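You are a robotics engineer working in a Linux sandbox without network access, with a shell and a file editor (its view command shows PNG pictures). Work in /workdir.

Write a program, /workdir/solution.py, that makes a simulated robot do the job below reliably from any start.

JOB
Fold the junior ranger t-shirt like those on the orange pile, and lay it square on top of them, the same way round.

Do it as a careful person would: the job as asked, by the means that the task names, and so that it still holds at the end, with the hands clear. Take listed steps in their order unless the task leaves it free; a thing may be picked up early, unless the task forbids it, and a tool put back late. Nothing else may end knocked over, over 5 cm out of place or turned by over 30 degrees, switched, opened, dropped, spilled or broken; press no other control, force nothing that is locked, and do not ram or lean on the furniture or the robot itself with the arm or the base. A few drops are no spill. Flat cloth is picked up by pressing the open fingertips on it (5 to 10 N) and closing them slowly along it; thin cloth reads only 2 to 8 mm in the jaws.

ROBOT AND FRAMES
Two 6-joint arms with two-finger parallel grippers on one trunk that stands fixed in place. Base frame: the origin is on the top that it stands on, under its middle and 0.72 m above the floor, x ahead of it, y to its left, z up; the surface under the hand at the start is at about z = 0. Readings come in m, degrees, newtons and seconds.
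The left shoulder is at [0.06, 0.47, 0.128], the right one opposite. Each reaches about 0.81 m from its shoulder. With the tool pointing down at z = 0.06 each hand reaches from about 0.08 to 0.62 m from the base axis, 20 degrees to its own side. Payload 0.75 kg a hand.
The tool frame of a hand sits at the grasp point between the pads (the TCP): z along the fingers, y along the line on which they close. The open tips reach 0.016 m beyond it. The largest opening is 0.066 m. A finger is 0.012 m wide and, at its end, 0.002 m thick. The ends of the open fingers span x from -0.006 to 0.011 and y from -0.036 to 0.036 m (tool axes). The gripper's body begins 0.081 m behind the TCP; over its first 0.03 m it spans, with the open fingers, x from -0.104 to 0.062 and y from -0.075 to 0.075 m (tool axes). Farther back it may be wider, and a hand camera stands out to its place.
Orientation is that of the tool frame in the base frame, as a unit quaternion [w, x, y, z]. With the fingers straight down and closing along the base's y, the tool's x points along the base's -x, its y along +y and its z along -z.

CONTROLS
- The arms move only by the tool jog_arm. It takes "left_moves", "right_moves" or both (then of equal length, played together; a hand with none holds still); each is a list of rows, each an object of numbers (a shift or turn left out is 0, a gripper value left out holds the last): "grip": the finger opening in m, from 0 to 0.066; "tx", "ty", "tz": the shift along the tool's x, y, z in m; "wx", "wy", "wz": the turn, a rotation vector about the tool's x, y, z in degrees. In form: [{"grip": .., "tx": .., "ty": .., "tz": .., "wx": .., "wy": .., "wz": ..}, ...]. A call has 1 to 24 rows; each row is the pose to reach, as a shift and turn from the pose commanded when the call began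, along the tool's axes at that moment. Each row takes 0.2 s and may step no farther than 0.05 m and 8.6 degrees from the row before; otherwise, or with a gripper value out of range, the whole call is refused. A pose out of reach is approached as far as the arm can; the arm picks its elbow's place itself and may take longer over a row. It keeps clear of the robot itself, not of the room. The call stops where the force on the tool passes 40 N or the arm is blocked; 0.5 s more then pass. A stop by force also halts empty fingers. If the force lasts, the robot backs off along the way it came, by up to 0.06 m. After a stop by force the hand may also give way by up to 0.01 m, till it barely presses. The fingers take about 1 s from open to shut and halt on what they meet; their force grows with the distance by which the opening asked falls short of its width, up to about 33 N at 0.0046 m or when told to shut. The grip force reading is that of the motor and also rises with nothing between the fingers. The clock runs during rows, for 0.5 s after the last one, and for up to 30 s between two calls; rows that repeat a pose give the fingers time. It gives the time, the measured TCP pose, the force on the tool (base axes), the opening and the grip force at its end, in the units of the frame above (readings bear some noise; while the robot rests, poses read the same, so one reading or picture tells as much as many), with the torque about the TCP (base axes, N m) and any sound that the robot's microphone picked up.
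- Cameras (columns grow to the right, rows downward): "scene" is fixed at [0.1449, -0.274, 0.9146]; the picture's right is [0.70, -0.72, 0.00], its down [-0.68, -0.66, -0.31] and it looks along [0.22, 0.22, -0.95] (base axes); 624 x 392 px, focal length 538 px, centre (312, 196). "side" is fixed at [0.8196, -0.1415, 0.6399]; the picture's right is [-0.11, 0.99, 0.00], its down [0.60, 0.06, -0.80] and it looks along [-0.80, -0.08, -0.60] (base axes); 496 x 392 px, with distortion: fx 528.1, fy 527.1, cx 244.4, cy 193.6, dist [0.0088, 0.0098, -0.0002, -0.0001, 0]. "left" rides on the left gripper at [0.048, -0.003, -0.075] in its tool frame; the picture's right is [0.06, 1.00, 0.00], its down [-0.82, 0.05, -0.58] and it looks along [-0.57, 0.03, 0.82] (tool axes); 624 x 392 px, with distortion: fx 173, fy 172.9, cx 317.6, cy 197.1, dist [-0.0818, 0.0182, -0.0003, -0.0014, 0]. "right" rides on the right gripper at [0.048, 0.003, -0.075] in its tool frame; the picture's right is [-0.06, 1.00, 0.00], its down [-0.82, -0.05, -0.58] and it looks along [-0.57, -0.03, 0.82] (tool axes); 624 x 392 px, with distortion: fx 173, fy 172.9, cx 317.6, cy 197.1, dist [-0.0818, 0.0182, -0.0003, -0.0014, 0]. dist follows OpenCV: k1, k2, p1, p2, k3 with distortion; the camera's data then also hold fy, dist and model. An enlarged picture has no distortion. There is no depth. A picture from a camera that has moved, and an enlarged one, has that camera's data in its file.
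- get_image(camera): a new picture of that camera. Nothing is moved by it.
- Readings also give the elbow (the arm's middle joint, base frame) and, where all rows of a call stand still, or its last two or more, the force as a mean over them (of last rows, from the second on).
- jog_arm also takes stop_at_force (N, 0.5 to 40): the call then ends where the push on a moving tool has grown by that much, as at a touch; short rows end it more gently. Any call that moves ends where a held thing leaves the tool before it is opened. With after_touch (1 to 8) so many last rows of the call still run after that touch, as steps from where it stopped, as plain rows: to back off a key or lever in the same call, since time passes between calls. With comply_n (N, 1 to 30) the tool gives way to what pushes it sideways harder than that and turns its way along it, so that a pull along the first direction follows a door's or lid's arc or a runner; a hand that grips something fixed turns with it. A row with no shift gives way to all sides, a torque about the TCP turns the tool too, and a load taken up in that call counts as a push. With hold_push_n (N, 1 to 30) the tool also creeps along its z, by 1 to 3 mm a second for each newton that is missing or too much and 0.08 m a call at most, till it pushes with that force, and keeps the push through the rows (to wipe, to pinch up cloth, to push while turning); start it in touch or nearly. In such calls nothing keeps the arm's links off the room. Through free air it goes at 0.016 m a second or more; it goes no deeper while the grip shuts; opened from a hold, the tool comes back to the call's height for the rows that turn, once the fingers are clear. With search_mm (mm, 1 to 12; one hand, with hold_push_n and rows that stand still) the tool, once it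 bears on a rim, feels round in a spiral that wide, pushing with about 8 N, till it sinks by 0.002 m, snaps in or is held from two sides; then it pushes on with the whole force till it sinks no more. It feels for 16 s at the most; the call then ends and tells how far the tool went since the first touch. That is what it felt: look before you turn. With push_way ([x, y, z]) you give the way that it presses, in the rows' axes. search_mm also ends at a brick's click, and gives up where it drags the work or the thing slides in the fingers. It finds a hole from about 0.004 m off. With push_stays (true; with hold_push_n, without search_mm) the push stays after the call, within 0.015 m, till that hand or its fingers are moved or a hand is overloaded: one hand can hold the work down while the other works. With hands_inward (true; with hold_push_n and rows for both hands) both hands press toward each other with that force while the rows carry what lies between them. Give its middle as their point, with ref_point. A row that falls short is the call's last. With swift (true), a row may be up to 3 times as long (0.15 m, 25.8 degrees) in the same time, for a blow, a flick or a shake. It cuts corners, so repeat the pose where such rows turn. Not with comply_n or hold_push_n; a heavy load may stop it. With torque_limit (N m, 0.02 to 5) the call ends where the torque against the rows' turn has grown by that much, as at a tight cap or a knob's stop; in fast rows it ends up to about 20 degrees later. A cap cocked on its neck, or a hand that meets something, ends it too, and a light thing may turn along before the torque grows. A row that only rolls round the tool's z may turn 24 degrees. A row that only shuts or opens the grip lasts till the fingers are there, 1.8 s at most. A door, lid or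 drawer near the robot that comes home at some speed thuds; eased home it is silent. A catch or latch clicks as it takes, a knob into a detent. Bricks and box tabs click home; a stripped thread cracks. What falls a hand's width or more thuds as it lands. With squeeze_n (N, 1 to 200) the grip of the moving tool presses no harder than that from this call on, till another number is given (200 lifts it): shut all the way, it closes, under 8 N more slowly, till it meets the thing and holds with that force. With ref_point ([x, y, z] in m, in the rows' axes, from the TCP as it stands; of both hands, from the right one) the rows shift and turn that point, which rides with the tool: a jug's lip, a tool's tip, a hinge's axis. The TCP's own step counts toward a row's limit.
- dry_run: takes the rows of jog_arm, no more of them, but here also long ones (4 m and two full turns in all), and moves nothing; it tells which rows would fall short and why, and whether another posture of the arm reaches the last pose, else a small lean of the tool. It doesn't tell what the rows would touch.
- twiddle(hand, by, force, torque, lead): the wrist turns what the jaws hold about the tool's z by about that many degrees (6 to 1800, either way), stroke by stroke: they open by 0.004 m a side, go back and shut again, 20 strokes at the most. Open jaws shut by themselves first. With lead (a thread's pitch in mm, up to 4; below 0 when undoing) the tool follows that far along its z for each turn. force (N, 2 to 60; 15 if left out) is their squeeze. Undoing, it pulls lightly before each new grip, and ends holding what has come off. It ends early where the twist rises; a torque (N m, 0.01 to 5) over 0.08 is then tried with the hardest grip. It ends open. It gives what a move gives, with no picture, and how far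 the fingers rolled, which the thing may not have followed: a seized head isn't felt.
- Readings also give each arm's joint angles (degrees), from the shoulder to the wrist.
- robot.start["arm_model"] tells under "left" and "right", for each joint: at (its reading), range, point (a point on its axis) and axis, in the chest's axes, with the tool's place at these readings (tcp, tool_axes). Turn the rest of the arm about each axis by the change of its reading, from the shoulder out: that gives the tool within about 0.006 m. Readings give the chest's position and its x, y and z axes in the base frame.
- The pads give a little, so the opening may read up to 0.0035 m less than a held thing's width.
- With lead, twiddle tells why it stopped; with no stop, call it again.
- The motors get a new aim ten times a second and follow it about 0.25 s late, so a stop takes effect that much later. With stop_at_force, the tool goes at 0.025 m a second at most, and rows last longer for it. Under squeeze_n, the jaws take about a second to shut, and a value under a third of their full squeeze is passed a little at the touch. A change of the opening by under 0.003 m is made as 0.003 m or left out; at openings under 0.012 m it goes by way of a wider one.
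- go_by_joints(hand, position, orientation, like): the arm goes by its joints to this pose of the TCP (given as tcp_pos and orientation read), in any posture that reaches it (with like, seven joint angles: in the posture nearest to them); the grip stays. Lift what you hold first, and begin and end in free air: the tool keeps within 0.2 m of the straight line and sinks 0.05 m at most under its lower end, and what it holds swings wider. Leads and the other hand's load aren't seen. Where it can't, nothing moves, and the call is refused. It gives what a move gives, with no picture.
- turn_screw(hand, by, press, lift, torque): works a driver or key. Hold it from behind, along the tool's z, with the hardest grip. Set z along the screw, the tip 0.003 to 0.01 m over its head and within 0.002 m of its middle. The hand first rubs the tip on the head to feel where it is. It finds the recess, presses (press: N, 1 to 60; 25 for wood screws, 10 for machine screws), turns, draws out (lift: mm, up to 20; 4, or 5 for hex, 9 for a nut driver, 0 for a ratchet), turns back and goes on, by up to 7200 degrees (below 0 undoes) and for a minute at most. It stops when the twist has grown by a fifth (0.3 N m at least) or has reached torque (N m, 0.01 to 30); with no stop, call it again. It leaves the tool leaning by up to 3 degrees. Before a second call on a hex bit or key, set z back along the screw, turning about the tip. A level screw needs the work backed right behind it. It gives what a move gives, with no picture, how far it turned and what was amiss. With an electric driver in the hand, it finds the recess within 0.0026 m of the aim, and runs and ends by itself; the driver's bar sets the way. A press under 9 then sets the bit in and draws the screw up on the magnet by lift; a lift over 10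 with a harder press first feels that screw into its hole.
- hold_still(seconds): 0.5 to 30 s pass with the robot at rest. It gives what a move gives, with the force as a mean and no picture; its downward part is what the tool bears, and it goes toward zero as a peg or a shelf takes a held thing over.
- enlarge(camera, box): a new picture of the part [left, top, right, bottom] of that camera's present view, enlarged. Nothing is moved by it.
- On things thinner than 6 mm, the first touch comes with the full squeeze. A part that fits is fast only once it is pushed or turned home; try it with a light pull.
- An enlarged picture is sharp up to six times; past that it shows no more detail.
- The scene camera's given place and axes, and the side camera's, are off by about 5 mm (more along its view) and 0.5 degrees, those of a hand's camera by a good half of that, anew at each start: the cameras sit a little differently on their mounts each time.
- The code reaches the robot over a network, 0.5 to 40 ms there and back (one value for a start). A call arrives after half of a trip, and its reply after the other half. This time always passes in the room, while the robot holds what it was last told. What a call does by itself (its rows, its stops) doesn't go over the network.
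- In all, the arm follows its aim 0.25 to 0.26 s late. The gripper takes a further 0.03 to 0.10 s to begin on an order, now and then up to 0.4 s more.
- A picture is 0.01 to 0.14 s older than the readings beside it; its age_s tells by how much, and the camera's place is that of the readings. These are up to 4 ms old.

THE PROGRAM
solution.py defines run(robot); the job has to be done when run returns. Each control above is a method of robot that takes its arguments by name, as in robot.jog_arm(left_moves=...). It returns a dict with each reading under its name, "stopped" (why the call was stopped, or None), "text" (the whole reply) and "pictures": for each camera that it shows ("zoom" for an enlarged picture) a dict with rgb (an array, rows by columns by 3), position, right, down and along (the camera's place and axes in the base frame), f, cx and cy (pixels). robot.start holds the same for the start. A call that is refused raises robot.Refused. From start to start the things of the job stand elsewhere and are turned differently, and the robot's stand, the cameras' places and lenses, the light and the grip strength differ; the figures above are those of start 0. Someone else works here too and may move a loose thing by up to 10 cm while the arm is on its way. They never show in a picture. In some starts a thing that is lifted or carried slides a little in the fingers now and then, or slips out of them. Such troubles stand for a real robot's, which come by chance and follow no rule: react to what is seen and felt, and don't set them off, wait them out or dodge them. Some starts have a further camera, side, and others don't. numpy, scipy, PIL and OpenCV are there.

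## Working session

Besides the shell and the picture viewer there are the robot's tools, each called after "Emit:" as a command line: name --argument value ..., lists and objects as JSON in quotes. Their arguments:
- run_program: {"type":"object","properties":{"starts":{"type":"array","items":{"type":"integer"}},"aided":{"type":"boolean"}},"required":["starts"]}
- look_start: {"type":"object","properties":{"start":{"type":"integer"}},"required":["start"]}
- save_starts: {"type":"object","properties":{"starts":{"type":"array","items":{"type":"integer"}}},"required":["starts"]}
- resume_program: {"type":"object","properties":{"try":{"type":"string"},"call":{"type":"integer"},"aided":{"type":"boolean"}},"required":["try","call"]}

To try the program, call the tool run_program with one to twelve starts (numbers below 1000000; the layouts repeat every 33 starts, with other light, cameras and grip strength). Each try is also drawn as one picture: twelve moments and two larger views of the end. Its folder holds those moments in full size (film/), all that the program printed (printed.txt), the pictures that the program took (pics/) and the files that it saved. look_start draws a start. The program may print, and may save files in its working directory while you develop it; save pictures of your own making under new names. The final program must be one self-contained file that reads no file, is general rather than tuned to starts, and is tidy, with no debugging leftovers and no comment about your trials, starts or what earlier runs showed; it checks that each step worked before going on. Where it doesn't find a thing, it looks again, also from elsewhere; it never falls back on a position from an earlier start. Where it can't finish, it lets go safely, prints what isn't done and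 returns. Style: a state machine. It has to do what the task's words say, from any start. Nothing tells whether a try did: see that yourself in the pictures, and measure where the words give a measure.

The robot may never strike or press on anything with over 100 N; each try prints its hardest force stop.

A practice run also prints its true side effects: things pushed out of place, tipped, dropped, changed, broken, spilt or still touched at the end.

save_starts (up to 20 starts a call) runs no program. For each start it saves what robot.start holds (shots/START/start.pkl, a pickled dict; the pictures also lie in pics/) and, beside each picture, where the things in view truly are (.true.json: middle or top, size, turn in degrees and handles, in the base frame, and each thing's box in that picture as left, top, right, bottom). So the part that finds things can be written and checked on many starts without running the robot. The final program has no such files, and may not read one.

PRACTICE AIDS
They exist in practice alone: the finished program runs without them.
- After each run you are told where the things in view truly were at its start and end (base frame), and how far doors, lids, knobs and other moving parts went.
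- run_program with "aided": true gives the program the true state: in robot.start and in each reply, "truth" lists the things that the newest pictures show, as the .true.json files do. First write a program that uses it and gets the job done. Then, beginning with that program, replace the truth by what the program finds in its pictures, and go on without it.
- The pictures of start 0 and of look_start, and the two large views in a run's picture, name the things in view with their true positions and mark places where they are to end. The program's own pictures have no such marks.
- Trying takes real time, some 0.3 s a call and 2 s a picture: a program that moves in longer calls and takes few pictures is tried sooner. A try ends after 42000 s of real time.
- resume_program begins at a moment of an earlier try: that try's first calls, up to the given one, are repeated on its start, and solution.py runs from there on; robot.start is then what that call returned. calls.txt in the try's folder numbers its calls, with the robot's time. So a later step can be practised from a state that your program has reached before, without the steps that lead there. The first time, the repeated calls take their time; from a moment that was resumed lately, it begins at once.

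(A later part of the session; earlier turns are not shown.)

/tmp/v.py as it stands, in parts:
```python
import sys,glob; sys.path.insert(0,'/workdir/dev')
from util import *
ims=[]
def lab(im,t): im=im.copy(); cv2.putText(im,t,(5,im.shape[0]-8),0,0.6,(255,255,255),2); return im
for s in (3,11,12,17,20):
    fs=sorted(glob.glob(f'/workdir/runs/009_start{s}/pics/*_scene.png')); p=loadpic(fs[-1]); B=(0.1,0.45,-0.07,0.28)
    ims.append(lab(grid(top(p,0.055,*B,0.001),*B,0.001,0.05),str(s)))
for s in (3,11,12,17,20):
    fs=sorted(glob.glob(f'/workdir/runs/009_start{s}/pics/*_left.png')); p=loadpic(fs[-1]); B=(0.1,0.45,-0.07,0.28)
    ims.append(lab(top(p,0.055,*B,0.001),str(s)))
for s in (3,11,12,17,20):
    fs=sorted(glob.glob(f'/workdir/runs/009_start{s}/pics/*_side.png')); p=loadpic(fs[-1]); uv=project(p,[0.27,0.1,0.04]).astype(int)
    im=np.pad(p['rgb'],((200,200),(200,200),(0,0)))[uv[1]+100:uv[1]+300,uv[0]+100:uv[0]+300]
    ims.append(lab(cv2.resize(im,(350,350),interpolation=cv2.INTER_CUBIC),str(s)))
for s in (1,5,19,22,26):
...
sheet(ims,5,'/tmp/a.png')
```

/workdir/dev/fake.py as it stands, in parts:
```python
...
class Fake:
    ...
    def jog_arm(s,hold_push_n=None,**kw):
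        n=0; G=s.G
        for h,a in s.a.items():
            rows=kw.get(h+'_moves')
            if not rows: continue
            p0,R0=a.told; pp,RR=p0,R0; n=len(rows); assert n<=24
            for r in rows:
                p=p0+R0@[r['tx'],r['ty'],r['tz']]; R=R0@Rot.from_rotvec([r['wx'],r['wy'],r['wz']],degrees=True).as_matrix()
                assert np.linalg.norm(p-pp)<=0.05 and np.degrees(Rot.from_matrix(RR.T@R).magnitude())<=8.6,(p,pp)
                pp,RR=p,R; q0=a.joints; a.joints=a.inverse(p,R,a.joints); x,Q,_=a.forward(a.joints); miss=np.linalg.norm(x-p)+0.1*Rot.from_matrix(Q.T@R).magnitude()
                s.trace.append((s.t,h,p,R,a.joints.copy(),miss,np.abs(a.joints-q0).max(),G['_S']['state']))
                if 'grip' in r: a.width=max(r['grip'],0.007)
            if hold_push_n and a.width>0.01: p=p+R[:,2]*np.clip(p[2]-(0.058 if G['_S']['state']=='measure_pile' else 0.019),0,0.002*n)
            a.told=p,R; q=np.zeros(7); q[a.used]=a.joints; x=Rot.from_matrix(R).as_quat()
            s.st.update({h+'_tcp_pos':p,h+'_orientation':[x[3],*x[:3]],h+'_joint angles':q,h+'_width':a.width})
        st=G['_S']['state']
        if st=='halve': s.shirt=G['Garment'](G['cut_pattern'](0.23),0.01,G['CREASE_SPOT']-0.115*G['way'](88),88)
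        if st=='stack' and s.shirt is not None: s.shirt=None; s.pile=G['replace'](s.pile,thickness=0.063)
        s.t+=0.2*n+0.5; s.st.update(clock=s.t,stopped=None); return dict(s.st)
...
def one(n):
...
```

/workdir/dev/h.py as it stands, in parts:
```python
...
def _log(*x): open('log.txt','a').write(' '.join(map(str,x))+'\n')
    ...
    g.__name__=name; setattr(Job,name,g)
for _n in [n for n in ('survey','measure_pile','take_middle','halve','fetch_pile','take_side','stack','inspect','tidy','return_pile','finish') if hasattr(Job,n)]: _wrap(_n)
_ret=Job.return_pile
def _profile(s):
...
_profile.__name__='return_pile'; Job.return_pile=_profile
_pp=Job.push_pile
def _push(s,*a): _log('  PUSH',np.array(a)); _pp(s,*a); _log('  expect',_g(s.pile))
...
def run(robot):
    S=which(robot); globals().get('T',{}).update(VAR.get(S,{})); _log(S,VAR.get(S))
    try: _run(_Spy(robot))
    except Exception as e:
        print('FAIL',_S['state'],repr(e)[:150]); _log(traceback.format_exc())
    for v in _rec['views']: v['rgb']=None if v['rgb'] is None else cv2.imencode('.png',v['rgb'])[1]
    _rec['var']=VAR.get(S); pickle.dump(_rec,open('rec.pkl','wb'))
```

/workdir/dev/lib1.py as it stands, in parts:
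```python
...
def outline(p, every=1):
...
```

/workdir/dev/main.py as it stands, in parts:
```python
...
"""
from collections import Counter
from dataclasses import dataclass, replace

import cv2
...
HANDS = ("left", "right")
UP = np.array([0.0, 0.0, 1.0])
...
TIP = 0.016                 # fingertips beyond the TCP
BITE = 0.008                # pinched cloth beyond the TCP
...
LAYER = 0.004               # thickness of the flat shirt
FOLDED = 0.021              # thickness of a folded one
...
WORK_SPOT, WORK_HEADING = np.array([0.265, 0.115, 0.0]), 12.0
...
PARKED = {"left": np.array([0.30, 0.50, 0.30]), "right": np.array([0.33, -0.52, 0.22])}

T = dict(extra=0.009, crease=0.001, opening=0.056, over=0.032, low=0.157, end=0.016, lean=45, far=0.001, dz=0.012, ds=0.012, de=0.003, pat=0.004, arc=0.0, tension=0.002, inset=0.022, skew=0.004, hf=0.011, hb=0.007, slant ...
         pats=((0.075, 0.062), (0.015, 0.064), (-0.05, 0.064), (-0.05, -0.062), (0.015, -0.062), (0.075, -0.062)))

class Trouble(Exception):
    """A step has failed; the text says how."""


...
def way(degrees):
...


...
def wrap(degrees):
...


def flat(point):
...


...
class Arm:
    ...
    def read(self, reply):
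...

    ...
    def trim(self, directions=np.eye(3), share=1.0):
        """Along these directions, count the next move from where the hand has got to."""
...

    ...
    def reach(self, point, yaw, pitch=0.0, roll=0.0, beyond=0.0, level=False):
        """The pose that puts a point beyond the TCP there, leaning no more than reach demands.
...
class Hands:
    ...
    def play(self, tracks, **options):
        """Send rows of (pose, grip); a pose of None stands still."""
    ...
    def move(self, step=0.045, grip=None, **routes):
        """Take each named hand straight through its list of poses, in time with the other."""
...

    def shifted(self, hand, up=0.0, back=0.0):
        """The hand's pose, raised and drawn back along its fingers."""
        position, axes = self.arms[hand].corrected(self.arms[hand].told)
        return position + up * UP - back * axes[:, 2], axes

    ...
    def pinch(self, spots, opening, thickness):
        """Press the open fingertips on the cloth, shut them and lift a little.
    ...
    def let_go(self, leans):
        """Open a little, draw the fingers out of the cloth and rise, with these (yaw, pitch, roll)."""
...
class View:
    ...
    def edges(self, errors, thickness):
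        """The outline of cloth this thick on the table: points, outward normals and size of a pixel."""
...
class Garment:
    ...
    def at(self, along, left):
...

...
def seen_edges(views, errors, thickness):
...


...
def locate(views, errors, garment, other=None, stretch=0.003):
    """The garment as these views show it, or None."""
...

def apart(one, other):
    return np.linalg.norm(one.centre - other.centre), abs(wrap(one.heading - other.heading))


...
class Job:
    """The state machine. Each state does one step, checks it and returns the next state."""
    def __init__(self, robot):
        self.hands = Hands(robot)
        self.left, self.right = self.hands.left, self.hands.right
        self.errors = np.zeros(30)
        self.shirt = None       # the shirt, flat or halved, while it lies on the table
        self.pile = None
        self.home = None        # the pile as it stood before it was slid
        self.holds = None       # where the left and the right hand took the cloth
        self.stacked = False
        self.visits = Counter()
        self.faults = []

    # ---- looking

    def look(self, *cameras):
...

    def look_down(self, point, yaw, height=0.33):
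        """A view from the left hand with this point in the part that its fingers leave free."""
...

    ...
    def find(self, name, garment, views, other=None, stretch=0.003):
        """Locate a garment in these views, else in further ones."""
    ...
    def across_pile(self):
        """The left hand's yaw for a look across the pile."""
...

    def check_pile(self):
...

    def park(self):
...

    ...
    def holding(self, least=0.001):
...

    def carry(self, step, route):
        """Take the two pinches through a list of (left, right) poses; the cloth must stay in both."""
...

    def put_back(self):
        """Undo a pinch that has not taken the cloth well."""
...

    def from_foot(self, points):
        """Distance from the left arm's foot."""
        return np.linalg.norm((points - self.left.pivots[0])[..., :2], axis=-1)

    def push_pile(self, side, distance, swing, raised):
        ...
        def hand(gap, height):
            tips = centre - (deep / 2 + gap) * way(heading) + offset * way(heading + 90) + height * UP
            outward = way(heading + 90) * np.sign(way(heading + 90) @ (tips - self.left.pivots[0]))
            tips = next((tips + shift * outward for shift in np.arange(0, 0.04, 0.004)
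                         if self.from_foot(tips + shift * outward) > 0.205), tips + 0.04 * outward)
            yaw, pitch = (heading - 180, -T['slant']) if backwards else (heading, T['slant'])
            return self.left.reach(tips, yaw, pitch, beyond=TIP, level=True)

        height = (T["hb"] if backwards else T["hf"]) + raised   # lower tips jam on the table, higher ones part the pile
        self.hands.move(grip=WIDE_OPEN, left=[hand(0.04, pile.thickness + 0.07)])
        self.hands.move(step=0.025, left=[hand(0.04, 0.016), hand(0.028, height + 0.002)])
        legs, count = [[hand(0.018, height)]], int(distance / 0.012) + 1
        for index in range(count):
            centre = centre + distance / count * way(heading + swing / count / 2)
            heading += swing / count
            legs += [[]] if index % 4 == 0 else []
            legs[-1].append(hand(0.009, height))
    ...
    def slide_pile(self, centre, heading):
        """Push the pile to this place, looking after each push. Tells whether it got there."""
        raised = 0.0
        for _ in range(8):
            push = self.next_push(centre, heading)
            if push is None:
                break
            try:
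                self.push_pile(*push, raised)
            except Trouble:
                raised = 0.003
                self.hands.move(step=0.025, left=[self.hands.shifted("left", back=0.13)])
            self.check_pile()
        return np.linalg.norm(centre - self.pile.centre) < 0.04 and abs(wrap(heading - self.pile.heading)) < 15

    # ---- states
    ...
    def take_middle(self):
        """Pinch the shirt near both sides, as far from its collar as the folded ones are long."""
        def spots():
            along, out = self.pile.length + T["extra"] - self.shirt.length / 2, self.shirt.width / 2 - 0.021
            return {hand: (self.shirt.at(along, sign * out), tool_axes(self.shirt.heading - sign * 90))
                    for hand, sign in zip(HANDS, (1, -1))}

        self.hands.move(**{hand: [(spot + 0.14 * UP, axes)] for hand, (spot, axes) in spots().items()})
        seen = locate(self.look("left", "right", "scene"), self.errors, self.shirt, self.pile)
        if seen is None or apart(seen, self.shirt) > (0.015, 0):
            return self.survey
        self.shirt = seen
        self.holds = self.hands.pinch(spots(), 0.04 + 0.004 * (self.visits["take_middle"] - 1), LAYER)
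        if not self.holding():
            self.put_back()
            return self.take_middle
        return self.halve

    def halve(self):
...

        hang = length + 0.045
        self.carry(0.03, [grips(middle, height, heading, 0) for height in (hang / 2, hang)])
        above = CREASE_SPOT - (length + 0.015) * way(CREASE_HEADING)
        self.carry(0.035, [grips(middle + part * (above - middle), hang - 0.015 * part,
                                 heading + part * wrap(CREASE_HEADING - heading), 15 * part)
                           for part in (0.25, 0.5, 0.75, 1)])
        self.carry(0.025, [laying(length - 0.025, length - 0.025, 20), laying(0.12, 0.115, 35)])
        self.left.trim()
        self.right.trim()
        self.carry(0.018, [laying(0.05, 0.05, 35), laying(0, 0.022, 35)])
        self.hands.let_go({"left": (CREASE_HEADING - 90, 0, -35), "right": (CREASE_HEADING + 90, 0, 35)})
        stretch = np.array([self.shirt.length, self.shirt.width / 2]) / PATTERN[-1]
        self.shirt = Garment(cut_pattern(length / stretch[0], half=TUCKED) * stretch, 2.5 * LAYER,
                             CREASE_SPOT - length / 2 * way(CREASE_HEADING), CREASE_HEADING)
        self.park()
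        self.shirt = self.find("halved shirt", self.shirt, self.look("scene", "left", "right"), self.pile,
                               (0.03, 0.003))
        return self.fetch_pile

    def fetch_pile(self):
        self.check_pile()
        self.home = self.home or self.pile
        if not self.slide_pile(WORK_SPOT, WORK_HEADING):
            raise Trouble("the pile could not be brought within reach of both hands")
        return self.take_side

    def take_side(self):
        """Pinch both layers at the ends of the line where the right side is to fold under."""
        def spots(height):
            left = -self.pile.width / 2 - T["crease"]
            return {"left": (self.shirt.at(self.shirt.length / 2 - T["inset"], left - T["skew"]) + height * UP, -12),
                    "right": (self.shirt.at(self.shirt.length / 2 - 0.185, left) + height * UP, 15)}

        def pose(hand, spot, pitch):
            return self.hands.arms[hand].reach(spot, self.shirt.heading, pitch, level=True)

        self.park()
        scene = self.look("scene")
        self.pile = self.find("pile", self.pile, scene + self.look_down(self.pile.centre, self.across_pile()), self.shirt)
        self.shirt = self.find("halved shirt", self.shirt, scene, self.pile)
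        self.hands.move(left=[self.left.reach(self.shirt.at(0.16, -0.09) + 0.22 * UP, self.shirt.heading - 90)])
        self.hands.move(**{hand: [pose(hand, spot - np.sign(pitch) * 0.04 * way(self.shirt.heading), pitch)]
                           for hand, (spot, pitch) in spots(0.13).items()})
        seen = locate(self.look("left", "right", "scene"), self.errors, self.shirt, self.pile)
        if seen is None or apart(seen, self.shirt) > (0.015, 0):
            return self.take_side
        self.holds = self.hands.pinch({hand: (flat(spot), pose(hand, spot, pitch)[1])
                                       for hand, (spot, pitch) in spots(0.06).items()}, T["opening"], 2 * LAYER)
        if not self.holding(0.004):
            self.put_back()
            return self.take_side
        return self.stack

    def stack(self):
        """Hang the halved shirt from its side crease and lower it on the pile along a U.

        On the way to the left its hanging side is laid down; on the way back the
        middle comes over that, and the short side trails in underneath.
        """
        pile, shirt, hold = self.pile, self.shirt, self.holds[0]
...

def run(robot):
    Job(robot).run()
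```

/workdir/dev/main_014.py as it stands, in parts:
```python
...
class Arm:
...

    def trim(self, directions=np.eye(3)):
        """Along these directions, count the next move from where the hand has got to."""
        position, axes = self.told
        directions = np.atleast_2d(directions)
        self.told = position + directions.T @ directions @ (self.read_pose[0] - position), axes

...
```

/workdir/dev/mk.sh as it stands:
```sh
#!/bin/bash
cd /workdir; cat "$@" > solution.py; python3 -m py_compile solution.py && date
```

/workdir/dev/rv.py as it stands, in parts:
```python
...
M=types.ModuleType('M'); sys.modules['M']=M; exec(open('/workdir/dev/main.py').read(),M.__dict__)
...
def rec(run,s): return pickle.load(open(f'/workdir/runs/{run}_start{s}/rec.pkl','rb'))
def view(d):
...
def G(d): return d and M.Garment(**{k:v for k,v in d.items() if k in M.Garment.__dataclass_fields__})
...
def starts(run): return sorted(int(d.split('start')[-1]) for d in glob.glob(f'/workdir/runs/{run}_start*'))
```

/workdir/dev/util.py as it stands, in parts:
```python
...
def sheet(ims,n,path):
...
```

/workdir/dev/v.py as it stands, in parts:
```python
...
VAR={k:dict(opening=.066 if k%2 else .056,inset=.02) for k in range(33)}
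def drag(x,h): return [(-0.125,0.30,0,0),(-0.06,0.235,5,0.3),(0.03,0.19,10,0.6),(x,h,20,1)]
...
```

```bash
cd /workdir/dev && cat > w15.py <<'E'
from rv import *
ims=[]
f=lambda g,s:'None' if s is None else '%4.0f mm %3.0f deg sup %.2f sh %.2f'%(M.apart(g,s)[0]*1000,M.apart(g,s)[1],s.support,s.sharpness)
for run in sys.argv[1:]:
  for s in starts(run):
    R=rec(run,s); e=R['loc'][-1]['errors']
    L=[l for l in R['loc'] if l['state']=='take_side']; g=G(L[0]['found']); sh=G(L[-1]['found'])
    pre=[view(R['views'][i]) for i in L[-1]['ids']]
    hang=[view(d) for d in R['views'] if d['state']=='stack' and d['camera']=='left'][:1]
    print(s,f(g,M.locate(pre,e,g,sh)),'|',f(g,M.locate(hang,e,g)))
    if len(ims)<8: ims.append(np.clip(hang[0].rgb*1.3,0,255).astype(np.uint8))
sheet(ims,3,'/tmp/a.png')
E
python3 w15.py 019 018
```

```text
34    5 mm   1 deg sup 0.86 sh 0.79 | None
43    3 mm   1 deg sup 0.86 sh 0.74 | None
46    2 mm   1 deg sup 0.87 sh 0.84 | None
53    4 mm   1 deg sup 0.86 sh 0.80 | None
56    4 mm   1 deg sup 0.77 sh 0.80 | None
57    2 mm   1 deg sup 0.87 sh 0.81 | None
58    4 mm   2 deg sup 0.86 sh 0.71 | None
59    1 mm   0 deg sup 0.91 sh 0.78 | None
60    4 mm   1 deg sup 0.84 sh 0.82 | None
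61    4 mm   0 deg sup 0.97 sh 0.67 | None
62    4 mm   2 deg sup 0.84 sh 0.85 | None
63    5 mm   1 deg sup 0.85 sh 0.70 | None
34    5 mm   1 deg sup 0.91 sh 0.77 | None
43    3 mm   1 deg sup 0.85 sh 0.75 | None
46    1 mm   1 deg sup 0.87 sh 0.85 | None
47    2 mm   0 deg sup 0.93 sh 0.85 | None
48    3 mm   0 deg sup 0.84 sh 0.75 | None
49    2 mm   0 deg sup 0.78 sh 0.70 | None
50    6 mm   1 deg sup 0.70 sh 0.75 | None
51    3 mm   1 deg sup 0.88 sh 0.86 | None
52    4 mm   1 deg sup 0.86 sh 0.83 | None
53    4 mm   1 deg sup 0.85 sh 0.83 | None
54    1 mm   1 deg sup 0.89 sh 0.85 | None
55    5 mm   1 deg sup 0.85 sh 0.79 | None
```

View /tmp/a.png

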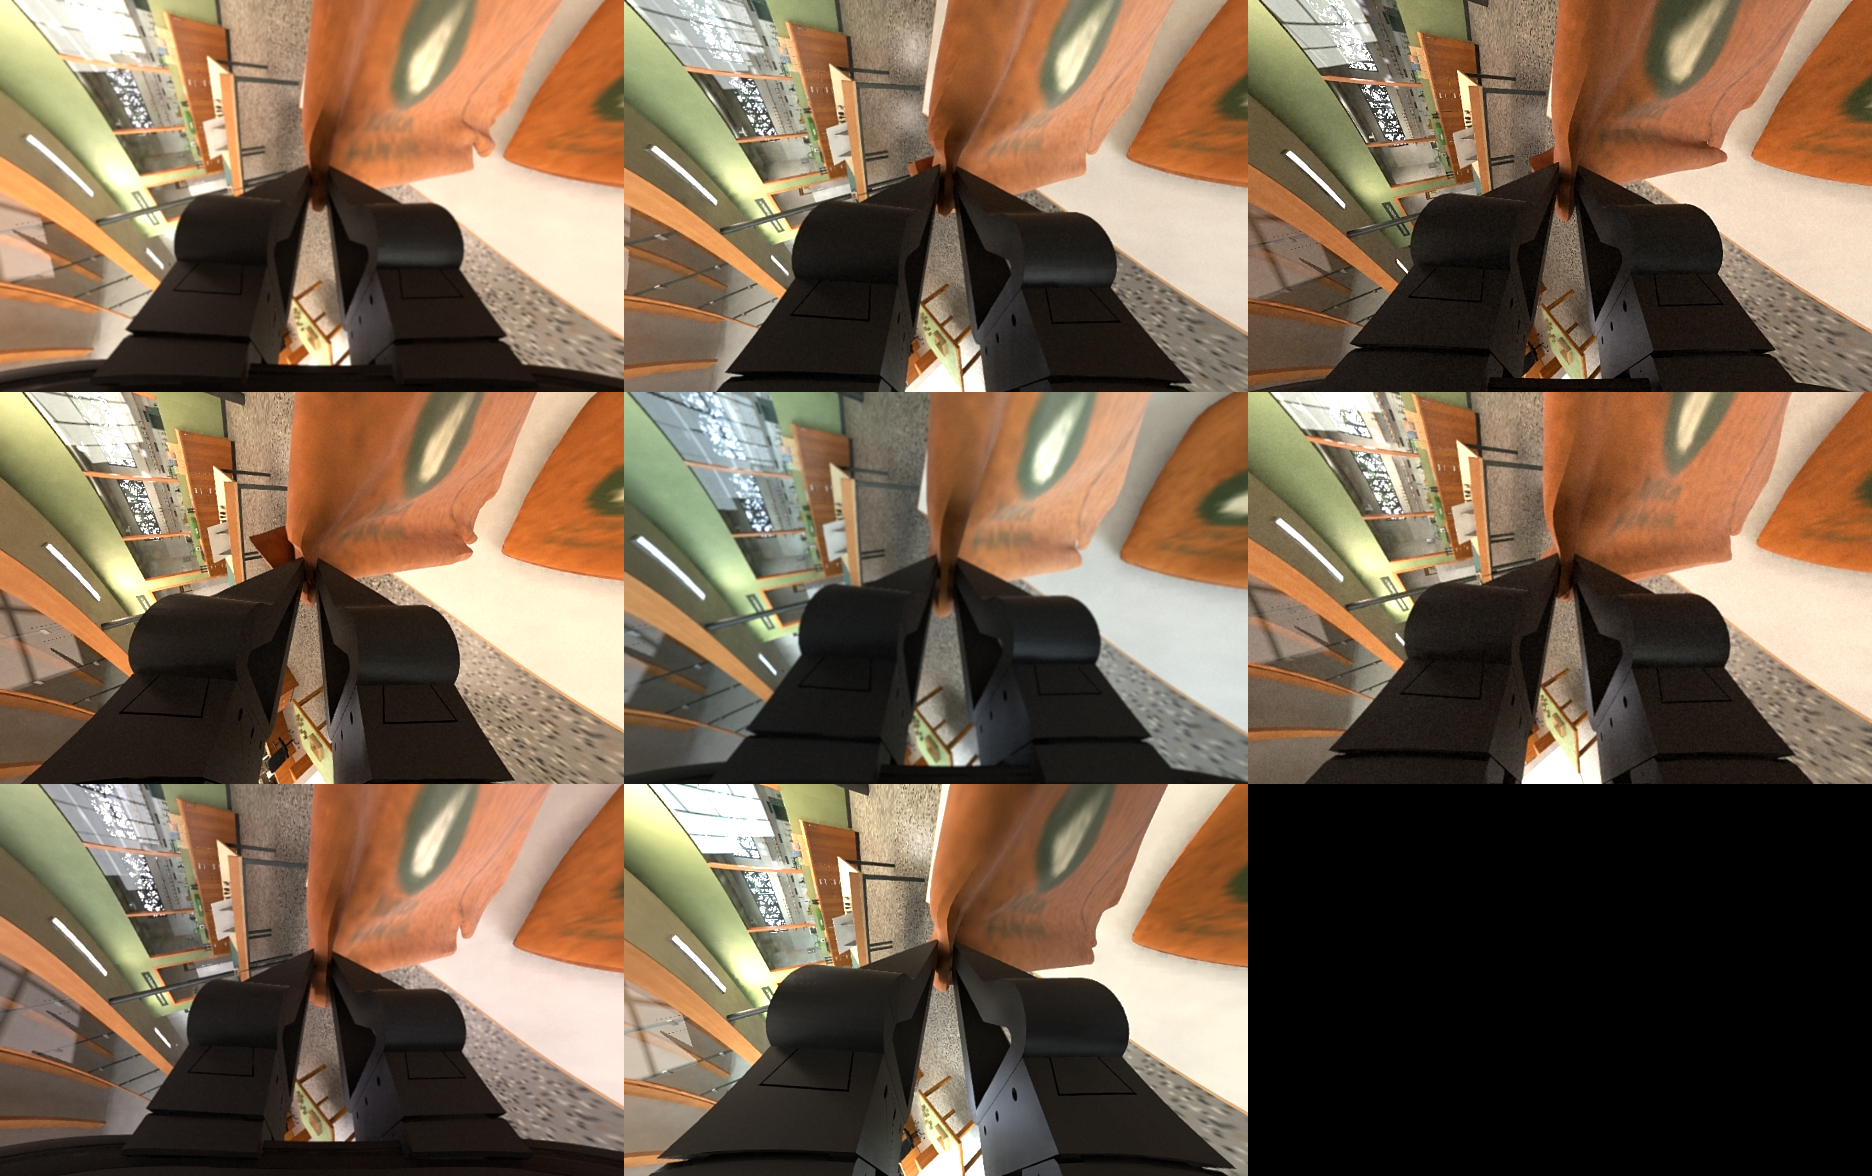

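```bash
cd /workdir/dev && cat > /tmp/edit.py <<'E'
import re
s=open('main_019.py').read()
def rep(a,b,n=1):
    global s
    assert s.count(a)>=1,(a,s.count(a))
    if n==1: assert s.count(a)==1,(a,s.count(a))
    s=s.replace(a,b)

i=s.index('T = dict(extra'); j=s.index('\n\nclass Trouble')
s=s[:i]+'''# The pinches.
HALF_SLACK = 0.009          # cloth that the bend of the half fold takes up
SIDE_OPENING = 0.06         # wide enough to gather both layers of the halved shirt
SIDE_PITCH = {"left": -12, "right": 15}     # the hands lean apart so that they do not meet

# The U that the pinched side crease follows over the pile, in legs of (length of a row, stations).
# A station is (left of the pile's middle, height above its top, lean of the fingers, progress of
# the drag). The drag aims short by DRAG (along, left), and the left hand leads it by LEAD
# (left, up), because the stiff half fold that hangs from that hand lags behind.
HANG = 0.365
U_OUT = ((0.025, ((-0.125, 0.30, 0, 0), (-0.06, 0.235, 5, 0.3))),
         (0.025, ((0.03, 0.19, 10, 0.6), (0.138, 0.157, 20, 1))))
U_BACK = (0.022, ((0.065, 0.145, 20, 0.7), (0.03, 0.125, 30, 0.3), (-0.003, 0.093, 45, 0)))
DRAG = (-0.014, 0.0)
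LEAD = (0.026, 0.006)
FAR = 0.004
SKEW = 0.002

PATS = ((0.075, 0.062), (0.015, 0.064), (-0.05, 0.064), (-0.05, -0.062), (0.015, -0.062), (0.075, -0.062))
NEAT = 0.025                # how far the shirt's edges may lie from the pile's
TRIES = 4                   # of each state
'''+s[j:]

rep("(heading - 180, -T['slant']) if backwards else (heading, T['slant'])","(heading - 180, -15) if backwards else (heading, 15)")
rep('''height = (T["hb"] if backwards else T["hf"]) + raised   # lower''','''height = (0.007 if backwards else 0.011) + raised   # lower''')
rep('T["extra"]','HALF_SLACK',2)

# overhang
rep('''def apart(one, other):
    return np.linalg.norm(one.centre - other.centre), abs(wrap(one.heading - other.heading))
''','''def agree(one, other):
    """Whether a garment is still where it was."""
    return (one is not None and np.linalg.norm(one.centre - other.centre) < 0.015
            and abs(wrap(one.heading - other.heading)) < 6)


def overhang(views, errors, pile):
    """How far cloth on top of the pile is seen beyond its far, left, near and right edge."""
    points = seen_edges(views, errors, pile.thickness + FOLDED)[0] - pile.centre[:2]
    points = points[np.linalg.norm(points, axis=1) < 0.25]
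    if len(points) < 20:
        return np.full(4, -np.inf)
    outward = np.array([way(pile.heading + 90 * side)[:2] for side in range(4)])
    return np.sort(points @ outward.T, axis=0)[-5] - np.tile([pile.length, pile.width], 2) / 2
''')
rep('''        if seen is None or apart(seen, self.shirt) > (0.015, 0):
            return self.survey''','''        if not agree(seen, self.shirt):
            return self.survey''')

i=s.index('    def fetch_pile(self):'); j=s.index('\n\ndef run(robot):')
s=s[:i]+'''    def fetch_pile(self):
        """Slide the pile to where both hands reach it."""
        self.check_pile()
        self.home = self.home or self.pile
        if not self.slide_pile(WORK_SPOT, WORK_HEADING):
            raise Trouble("the pile could not be brought within reach of both hands")
        return self.take_side

    def take_side(self):
        """Pinch both layers at the ends of the line where the right side is to fold under."""
        def spots(height):
            end, left = self.shirt.length / 2, -self.pile.width / 2 - 0.001
            return {"left": self.shirt.at(end - 0.02, left - SKEW) + height * UP,
                    "right": self.shirt.at(end - 0.185, left) + height * UP}

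        def pose(hand, spot):
            return self.hands.arms[hand].reach(spot, self.shirt.heading, SIDE_PITCH[hand], level=True)

        self.park()
        scene = self.look("scene")
        above = self.look_down(self.pile.centre, self.across_pile())
        self.pile = self.find("pile", self.pile, scene + above, self.shirt)
        if not self.pile_at(WORK_SPOT, WORK_HEADING):
            return self.fetch_pile
        self.shirt = self.find("halved shirt", self.shirt, scene, self.pile)
        self.hands.move(left=[self.left.reach(self.shirt.at(0.16, -0.09) + 0.22 * UP, self.shirt.heading - 90)])
        self.hands.move(**{hand: [pose(hand, spot - np.sign(SIDE_PITCH[hand]) * 0.04 * way(self.shirt.heading))]
                           for hand, spot in spots(0.13).items()})
        views = self.look("left", "right", "scene")
        if not (agree(locate(views, self.errors, self.shirt, self.pile), self.shirt)
                and agree(locate(views, self.errors, self.pile, self.shirt), self.pile)):
            return self.take_side
        self.holds = self.hands.pinch({hand: (flat(spot), pose(hand, spot)[1]) for hand, spot in spots(0.06).items()},
                                      SIDE_OPENING, 2 * LAYER)
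        if not self.holding(0.004):
            self.put_back()
            return self.take_side
        return self.lift

    def lift(self):
        """Let the halved shirt hang from its side crease and bring it beside the pile."""
        hold, heading, hang = self.holds[0], self.shirt.heading, self.pile.thickness + HANG
        lifted = hold + 0.07 * way(heading + 90) + 0.04 * way(heading)
        self.carry(0.035, [self.side_grips(hold + part * (lifted - hold) + height * UP, heading)
                           for part, height in ((0.5, 0.15), (0.9, 0.28), (1, hang - 0.01))])
        beside = self.over_pile(0, -self.pile.width / 2 - 0.015, 0) - self.pile.thickness * UP
        self.carry(0.035, [self.side_grips(lifted + part * (beside - lifted) + hang * UP,
                                           heading + part * wrap(self.pile.heading - heading))
                           for part in (0.25, 0.5, 0.75, 1)])
        return self.lay

    def lay(self):
        """Lower the hanging shirt on the pile along a U.

        On the way to the left its long side is dragged out flat; on the way back the
        middle comes over that, and the short side trails in underneath.
        """
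        self.carry(0.03, [self.station(-0.14, HANG, 0, 0)] * 3)
        for index, (step, stations) in enumerate((*U_OUT, U_BACK)):
            self.carry(step, [self.station(*station) for station in stations])
            if index == 0:
                self.hands.trim(UP)
        self.hands.trim()
        edge = -self.pile.width / 2
        self.carry(0.015, [self.side_grips(self.over_pile(0, edge + left, height), self.pile.heading, 45, taut, (lead, 0))
                           for left, height, taut, lead in ((0.052, 0.055, 0.011, 0), (0.031, 0.04, 0.009, 0.003),
                                                            (0.016, 0.03, 0.008, 0.003))])
        return self.check_lay

    def check_lay(self):
        """While the hands still hold the shirt, lift it again if it hangs over the pile's edges."""
        far, left, near, _ = beyond = overhang(self.look("scene"), self.errors, self.pile)
        if max(far, left, near) < NEAT - 0.003 or self.visits["lay"] >= TRIES - 1:
            return self.release
        far, left, near, _ = np.clip(beyond - 0.01, 0, 0.025)
        self.drag += near - far, -left
        self.carry(0.035, [self.station(-0.03, 0.10, 30, 0), self.station(0, 0.2, 10, 0), self.station(-0.03, HANG, 0, 0)])
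        return self.lay

    def release(self):
        self.hands.let_go({hand: (self.pile.heading, pitch, 35) for hand, pitch in SIDE_PITCH.items()})
        self.shirt, self.holds, self.stacked = None, None, True
        return self.smooth

    def smooth(self):
        """Pat both side creases flat."""
        self.hands.move(right=[self.right.reach(PARKED["right"], 60)])
        for along, left in PATS:
            above, down = (self.left.reach(self.pile.at(along, left) + (self.pile.thickness + height) * UP,
                                           self.across_pile(), beyond=TIP) for height in (0.075, 0.004))
            self.hands.move(grip=0.04, left=[above])
            self.hands.move(step=0.02, left=[down, down, above])
        return self.inspect

    def inspect(self):
        """Check from above that the pile, with the shirt on it, has kept its outline."""
        views = sum((self.look_down(self.pile.at(0, left), self.across_pile(), 0.35) for left in (-0.04, 0.04)), [])
        self.neat = np.abs(overhang(views, self.errors, self.pile)).max() < NEAT
        self.pile = self.find("pile", replace(self.pile, thickness=self.pile.thickness + FOLDED), views, stretch=0.05)
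        return self.return_pile

    def return_pile(self):
        """Slide the pile back to where it stood."""
        if self.home and not self.slide_pile(self.home.centre, self.home.heading):
            raise Trouble("the pile could not be slid back")
        return self.finish

    def finish(self):
        self.park()

    # ---- running

    def fall_back(self, failed):
        """The state that follows when this one has failed and the hands are clear again."""
        return {self.take_middle: self.survey, self.halve: self.survey,
                self.lift: self.take_side, self.lay: self.take_side, self.check_lay: self.take_side,
                self.release: self.smooth, self.smooth: self.inspect}.get(failed, failed)

    def run(self):
        state, reason = self.survey, None
        while state is not None:
            self.visits[state.__name__] += 1
            if self.visits[state.__name__] > TRIES:
                reason = reason or f"{state.__name__} did not succeed"
                state = {self.return_pile: self.finish, self.finish: None}.get(state, self.return_pile)
                continue
            try:
                state = state()
            except self.mishaps as mishap:
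                reason = f"{state.__name__}: {mishap}"
                self.clear_hands()
                state = self.fall_back(state)
        self.report(reason)

    def report(self, reason):
        undone = []
        if not self.stacked:
            undone.append("the shirt is not folded on the pile")
        elif not self.neat:
            undone.append("the shirt is not seen to lie square on the pile")
        if self.home and not self.pile_at(self.home.centre, self.home.heading):
            undone.append("the pile is not back in its place")
        if undone:
            print("Not done:", "; ".join(undone) + (f" ({reason})" if reason else ""))
        else:
            print("Done: the shirt lies folded on the pile.")
'''+s[j:]

rep('''        return np.linalg.norm(centre - self.pile.centre) < 0.04 and abs(wrap(heading - self.pile.heading)) < 15
''','''        return self.pile_at(centre, heading)

    def pile_at(self, centre, heading):
        return np.linalg.norm(centre - self.pile.centre) < 0.035 and abs(wrap(heading - self.pile.heading)) < 15
''')
rep('''        self.holds = None       # where the left and the right hand took the cloth
        self.stacked = False
        self.visits = Counter()
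        self.faults = []
''','''        self.holds = None       # where the left and the right hand took the cloth
        self.drag = np.array(DRAG)
        self.stacked = self.neat = False
        self.visits = Counter()
        self.mishaps = (Trouble, robot.Refused)
''')
rep('''    def from_foot(self, points):''','''    def clear_hands(self):
        """After a mishap, set down whatever the hands hold, open them and raise them."""
        top = self.pile.thickness if self.pile else 0
        if any(0.001 < arm.width < 0.02 for arm in self.hands.arms.values()):
            sink = max(min(arm.point(TIP)[2] for arm in self.hands.arms.values()) - top - 0.04, 0)
            with suppress(*self.mishaps):
                self.hands.move(step=0.02, **{hand: [self.hands.shifted(hand, up=-sink)] for hand in HANDS})
        with suppress(*self.mishaps):
            self.hands.play({hand: [(None, 0.04)] for hand in HANDS})
        for hand, arm in self.hands.arms.items():
            if arm.point(TIP)[2] < top + 0.1:
                with suppress(*self.mishaps):
                    self.hands.move(step=0.025, **{hand: [self.hands.shifted(hand, up=0.08, back=0.04)]})

    def side_grips(self, point, yaw, lean=0, taut=0.008, lead=(0, 0)):
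        """Both hands' poses with the left one's pinch at this point and the side crease along yaw."""
        span = np.linalg.norm(self.holds[0] - self.holds[1])
        points = {"left": point + taut / 2 * way(yaw) + lead[0] * way(yaw + 90) + lead[1] * UP,
                  "right": point - (span + taut / 2) * way(yaw)}
        return [arm.reach(points[hand], yaw, SIDE_PITCH[hand], lean, beyond=BITE)
                for hand, arm in self.hands.arms.items()]

    def over_pile(self, along, left, height):
        """A place for the left hand's pinch; at along = 0 the half fold is over the pile's far edge."""
        inset = (self.shirt.at(self.shirt.length / 2, 0) - self.holds[0]) @ way(self.shirt.heading)
        return self.pile.at(self.pile.length / 2 + FAR - inset + along, left) + (self.pile.thickness + height) * UP

    def station(self, left, height, lean, progress):
        """Both hands' poses at a station of the U."""
        point = self.over_pile(progress * self.drag[0], left + progress * self.drag[1], height)
        return self.side_grips(point, self.pile.heading, lean, 0.012, progress * np.array(LEAD))

    def from_foot(self, points):''')
rep('from collections import Counter\n','from collections import Counter\nfrom contextlib import suppress\n')
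rep('''        self.left.trim()
        self.right.trim()
        self.carry(0.018''','''        self.hands.trim()
        self.carry(0.018''')
rep('''    def shifted(self, hand, up=0.0, back=0.0):''','''    def trim(self, directions=np.eye(3)):
        for arm in self.arms.values():
            arm.trim(directions)

    def shifted(self, hand, up=0.0, back=0.0):''')
open('main.py','w').write(s)
E
python3 /tmp/edit.py && python3 -m pyflakes main.py 2>/dev/null; grep -n "T\[" main.py; grep -n "apart" main.py *.py | grep -v main_ | head
python3 - <<'E'
s=open('/workdir/dev/h.py').read()
s=s.replace("'take_side','stack','inspect','tidy','return_pile','finish')","'take_side','lift','lay','check_lay','release','smooth','inspect','return_pile','finish')")
i=s.index("_ret=Job.return_pile"); j=s.index("_pp=Job.push_pile")
s=s[:i]+'''_oh=overhang
def overhang(*a): r=_oh(*a); _log('  OVER',r); return r
_ch=Job.clear_hands
def _clear(s): _log('  MISHAP',traceback.format_exc()[-600:]); print('MISHAP',_S['state']); _ch(s)
Job.clear_hands=_clear
'''+s[j:]
s=s.replace("globals().get('T',{}).update(VAR.get(S,{}))","globals().update(VAR.get(S,{}))")
open('/workdir/dev/h.py','w').write(s)
s=open('/workdir/dev/fake.py').read()
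s=s.replace("st=='stack' and","st=='lay' and")
open('/workdir/dev/fake.py','w').write(s)
E
echo "SNAP=();STOP=();VAR={}" > v.py; ./mk.sh dev/main.py dev/ids.py dev/v.py dev/h.py; time python3 fake.py 0 3 12 16 21 24 28 30 31
```

```text
main.py:46:SIDE_PITCH = {"left": -12, "right": 15}     # the hands lean apart so that they do not meet
main.py:46:SIDE_PITCH = {"left": -12, "right": 15}     # the hands lean apart so that they do not meet
w15.py:3:f=lambda g,s:'None' if s is None else '%4.0f mm %3.0f deg sup %.2f sh %.2f'%(M.apart(g,s)[0]*1000,M.apart(g,s)[1],s.support,s.sharpness)
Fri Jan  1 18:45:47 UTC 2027
Done: the shirt lies folded on the pile.
Done: the shirt lies folded on the pile.
Done: the shirt lies folded on the pile.
Done: the shirt lies folded on the pile.
Done: the shirt lies folded on the pile.
Done: the shirt lies folded on the pile.
0 t 191 last finish pushes 6 jump 27
    measure_pile 9.0 left [0.411 0.078 0.163] [  48.   36.   48.    1.   95. -109.] miss 0.000 jump 27 low 0.241
3 t 145 last finish pushes 2 jump 27
    measure_pile 9.0 left [0.411 0.078 0.162] [  48.   36.   48.    1.   95. -109.] miss 0.000 jump 27 low 0.241
12 t 196 last finish pushes 6 jump 27
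    measure_pile 9.0 left [0.411 0.078 0.163] [  48.   36.   48.    1.   95. -109.] miss 0.000 jump 27 low 0.241
16 t 194 last finish pushes 6 jump 27
    measure_pile 9.0 left [0.411 0.078 0.162] [  48.   36.   48.    1.   95. -109.] miss 0.000 jump 27 low 0.241
21 t 198 last finish pushes 6 jump 27
    measure_pile 9.0 left [0.411 0.078 0.162] [  48.   36.   48.    1.   95. -109.] miss 0.000 jump 27 low 0.241
24 t 184 last finish pushes 5 jump 27
    measure_pile 9.0 left [0.411 0.078 0.162] [  48.   36.   48.    1.   95. -109.] miss 0.000 jump 27 low 0.241
28 t 147 last finish pushes 2 jump 27
    measure_pile 9.0 left [0.411 0.078 0.163] [  48.   36.   48.    1.   95. -109.] miss 0.000 jump 27 low 0.241
30 t 178 last finish pushes 5 jump 27
    measure_pile 9.0 left [0.411 0.078 0.163] [  48.   36.   48.    1.   95. -109.] miss 0.000 jump 27 low 0.241
31 t 179 last finish pushes 5 jump 27
    measure_pile 9.0 left [0.411 0.078 0.162] [  48.   36.   48.    1.   95. -109.] miss 0.000 jump 27 low 0.241
real	0m48.203s
user	1m31.393s
sys	0m1.884s
```

```bash
cd /workdir/dev && sed -i 's/self.pile.centre) < 0.035 and/self.pile.centre) < 0.04 and/' main.py && ./mk.sh dev/main.py dev/ids.py dev/v.py dev/h.py
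```

```text
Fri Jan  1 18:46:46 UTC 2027
```

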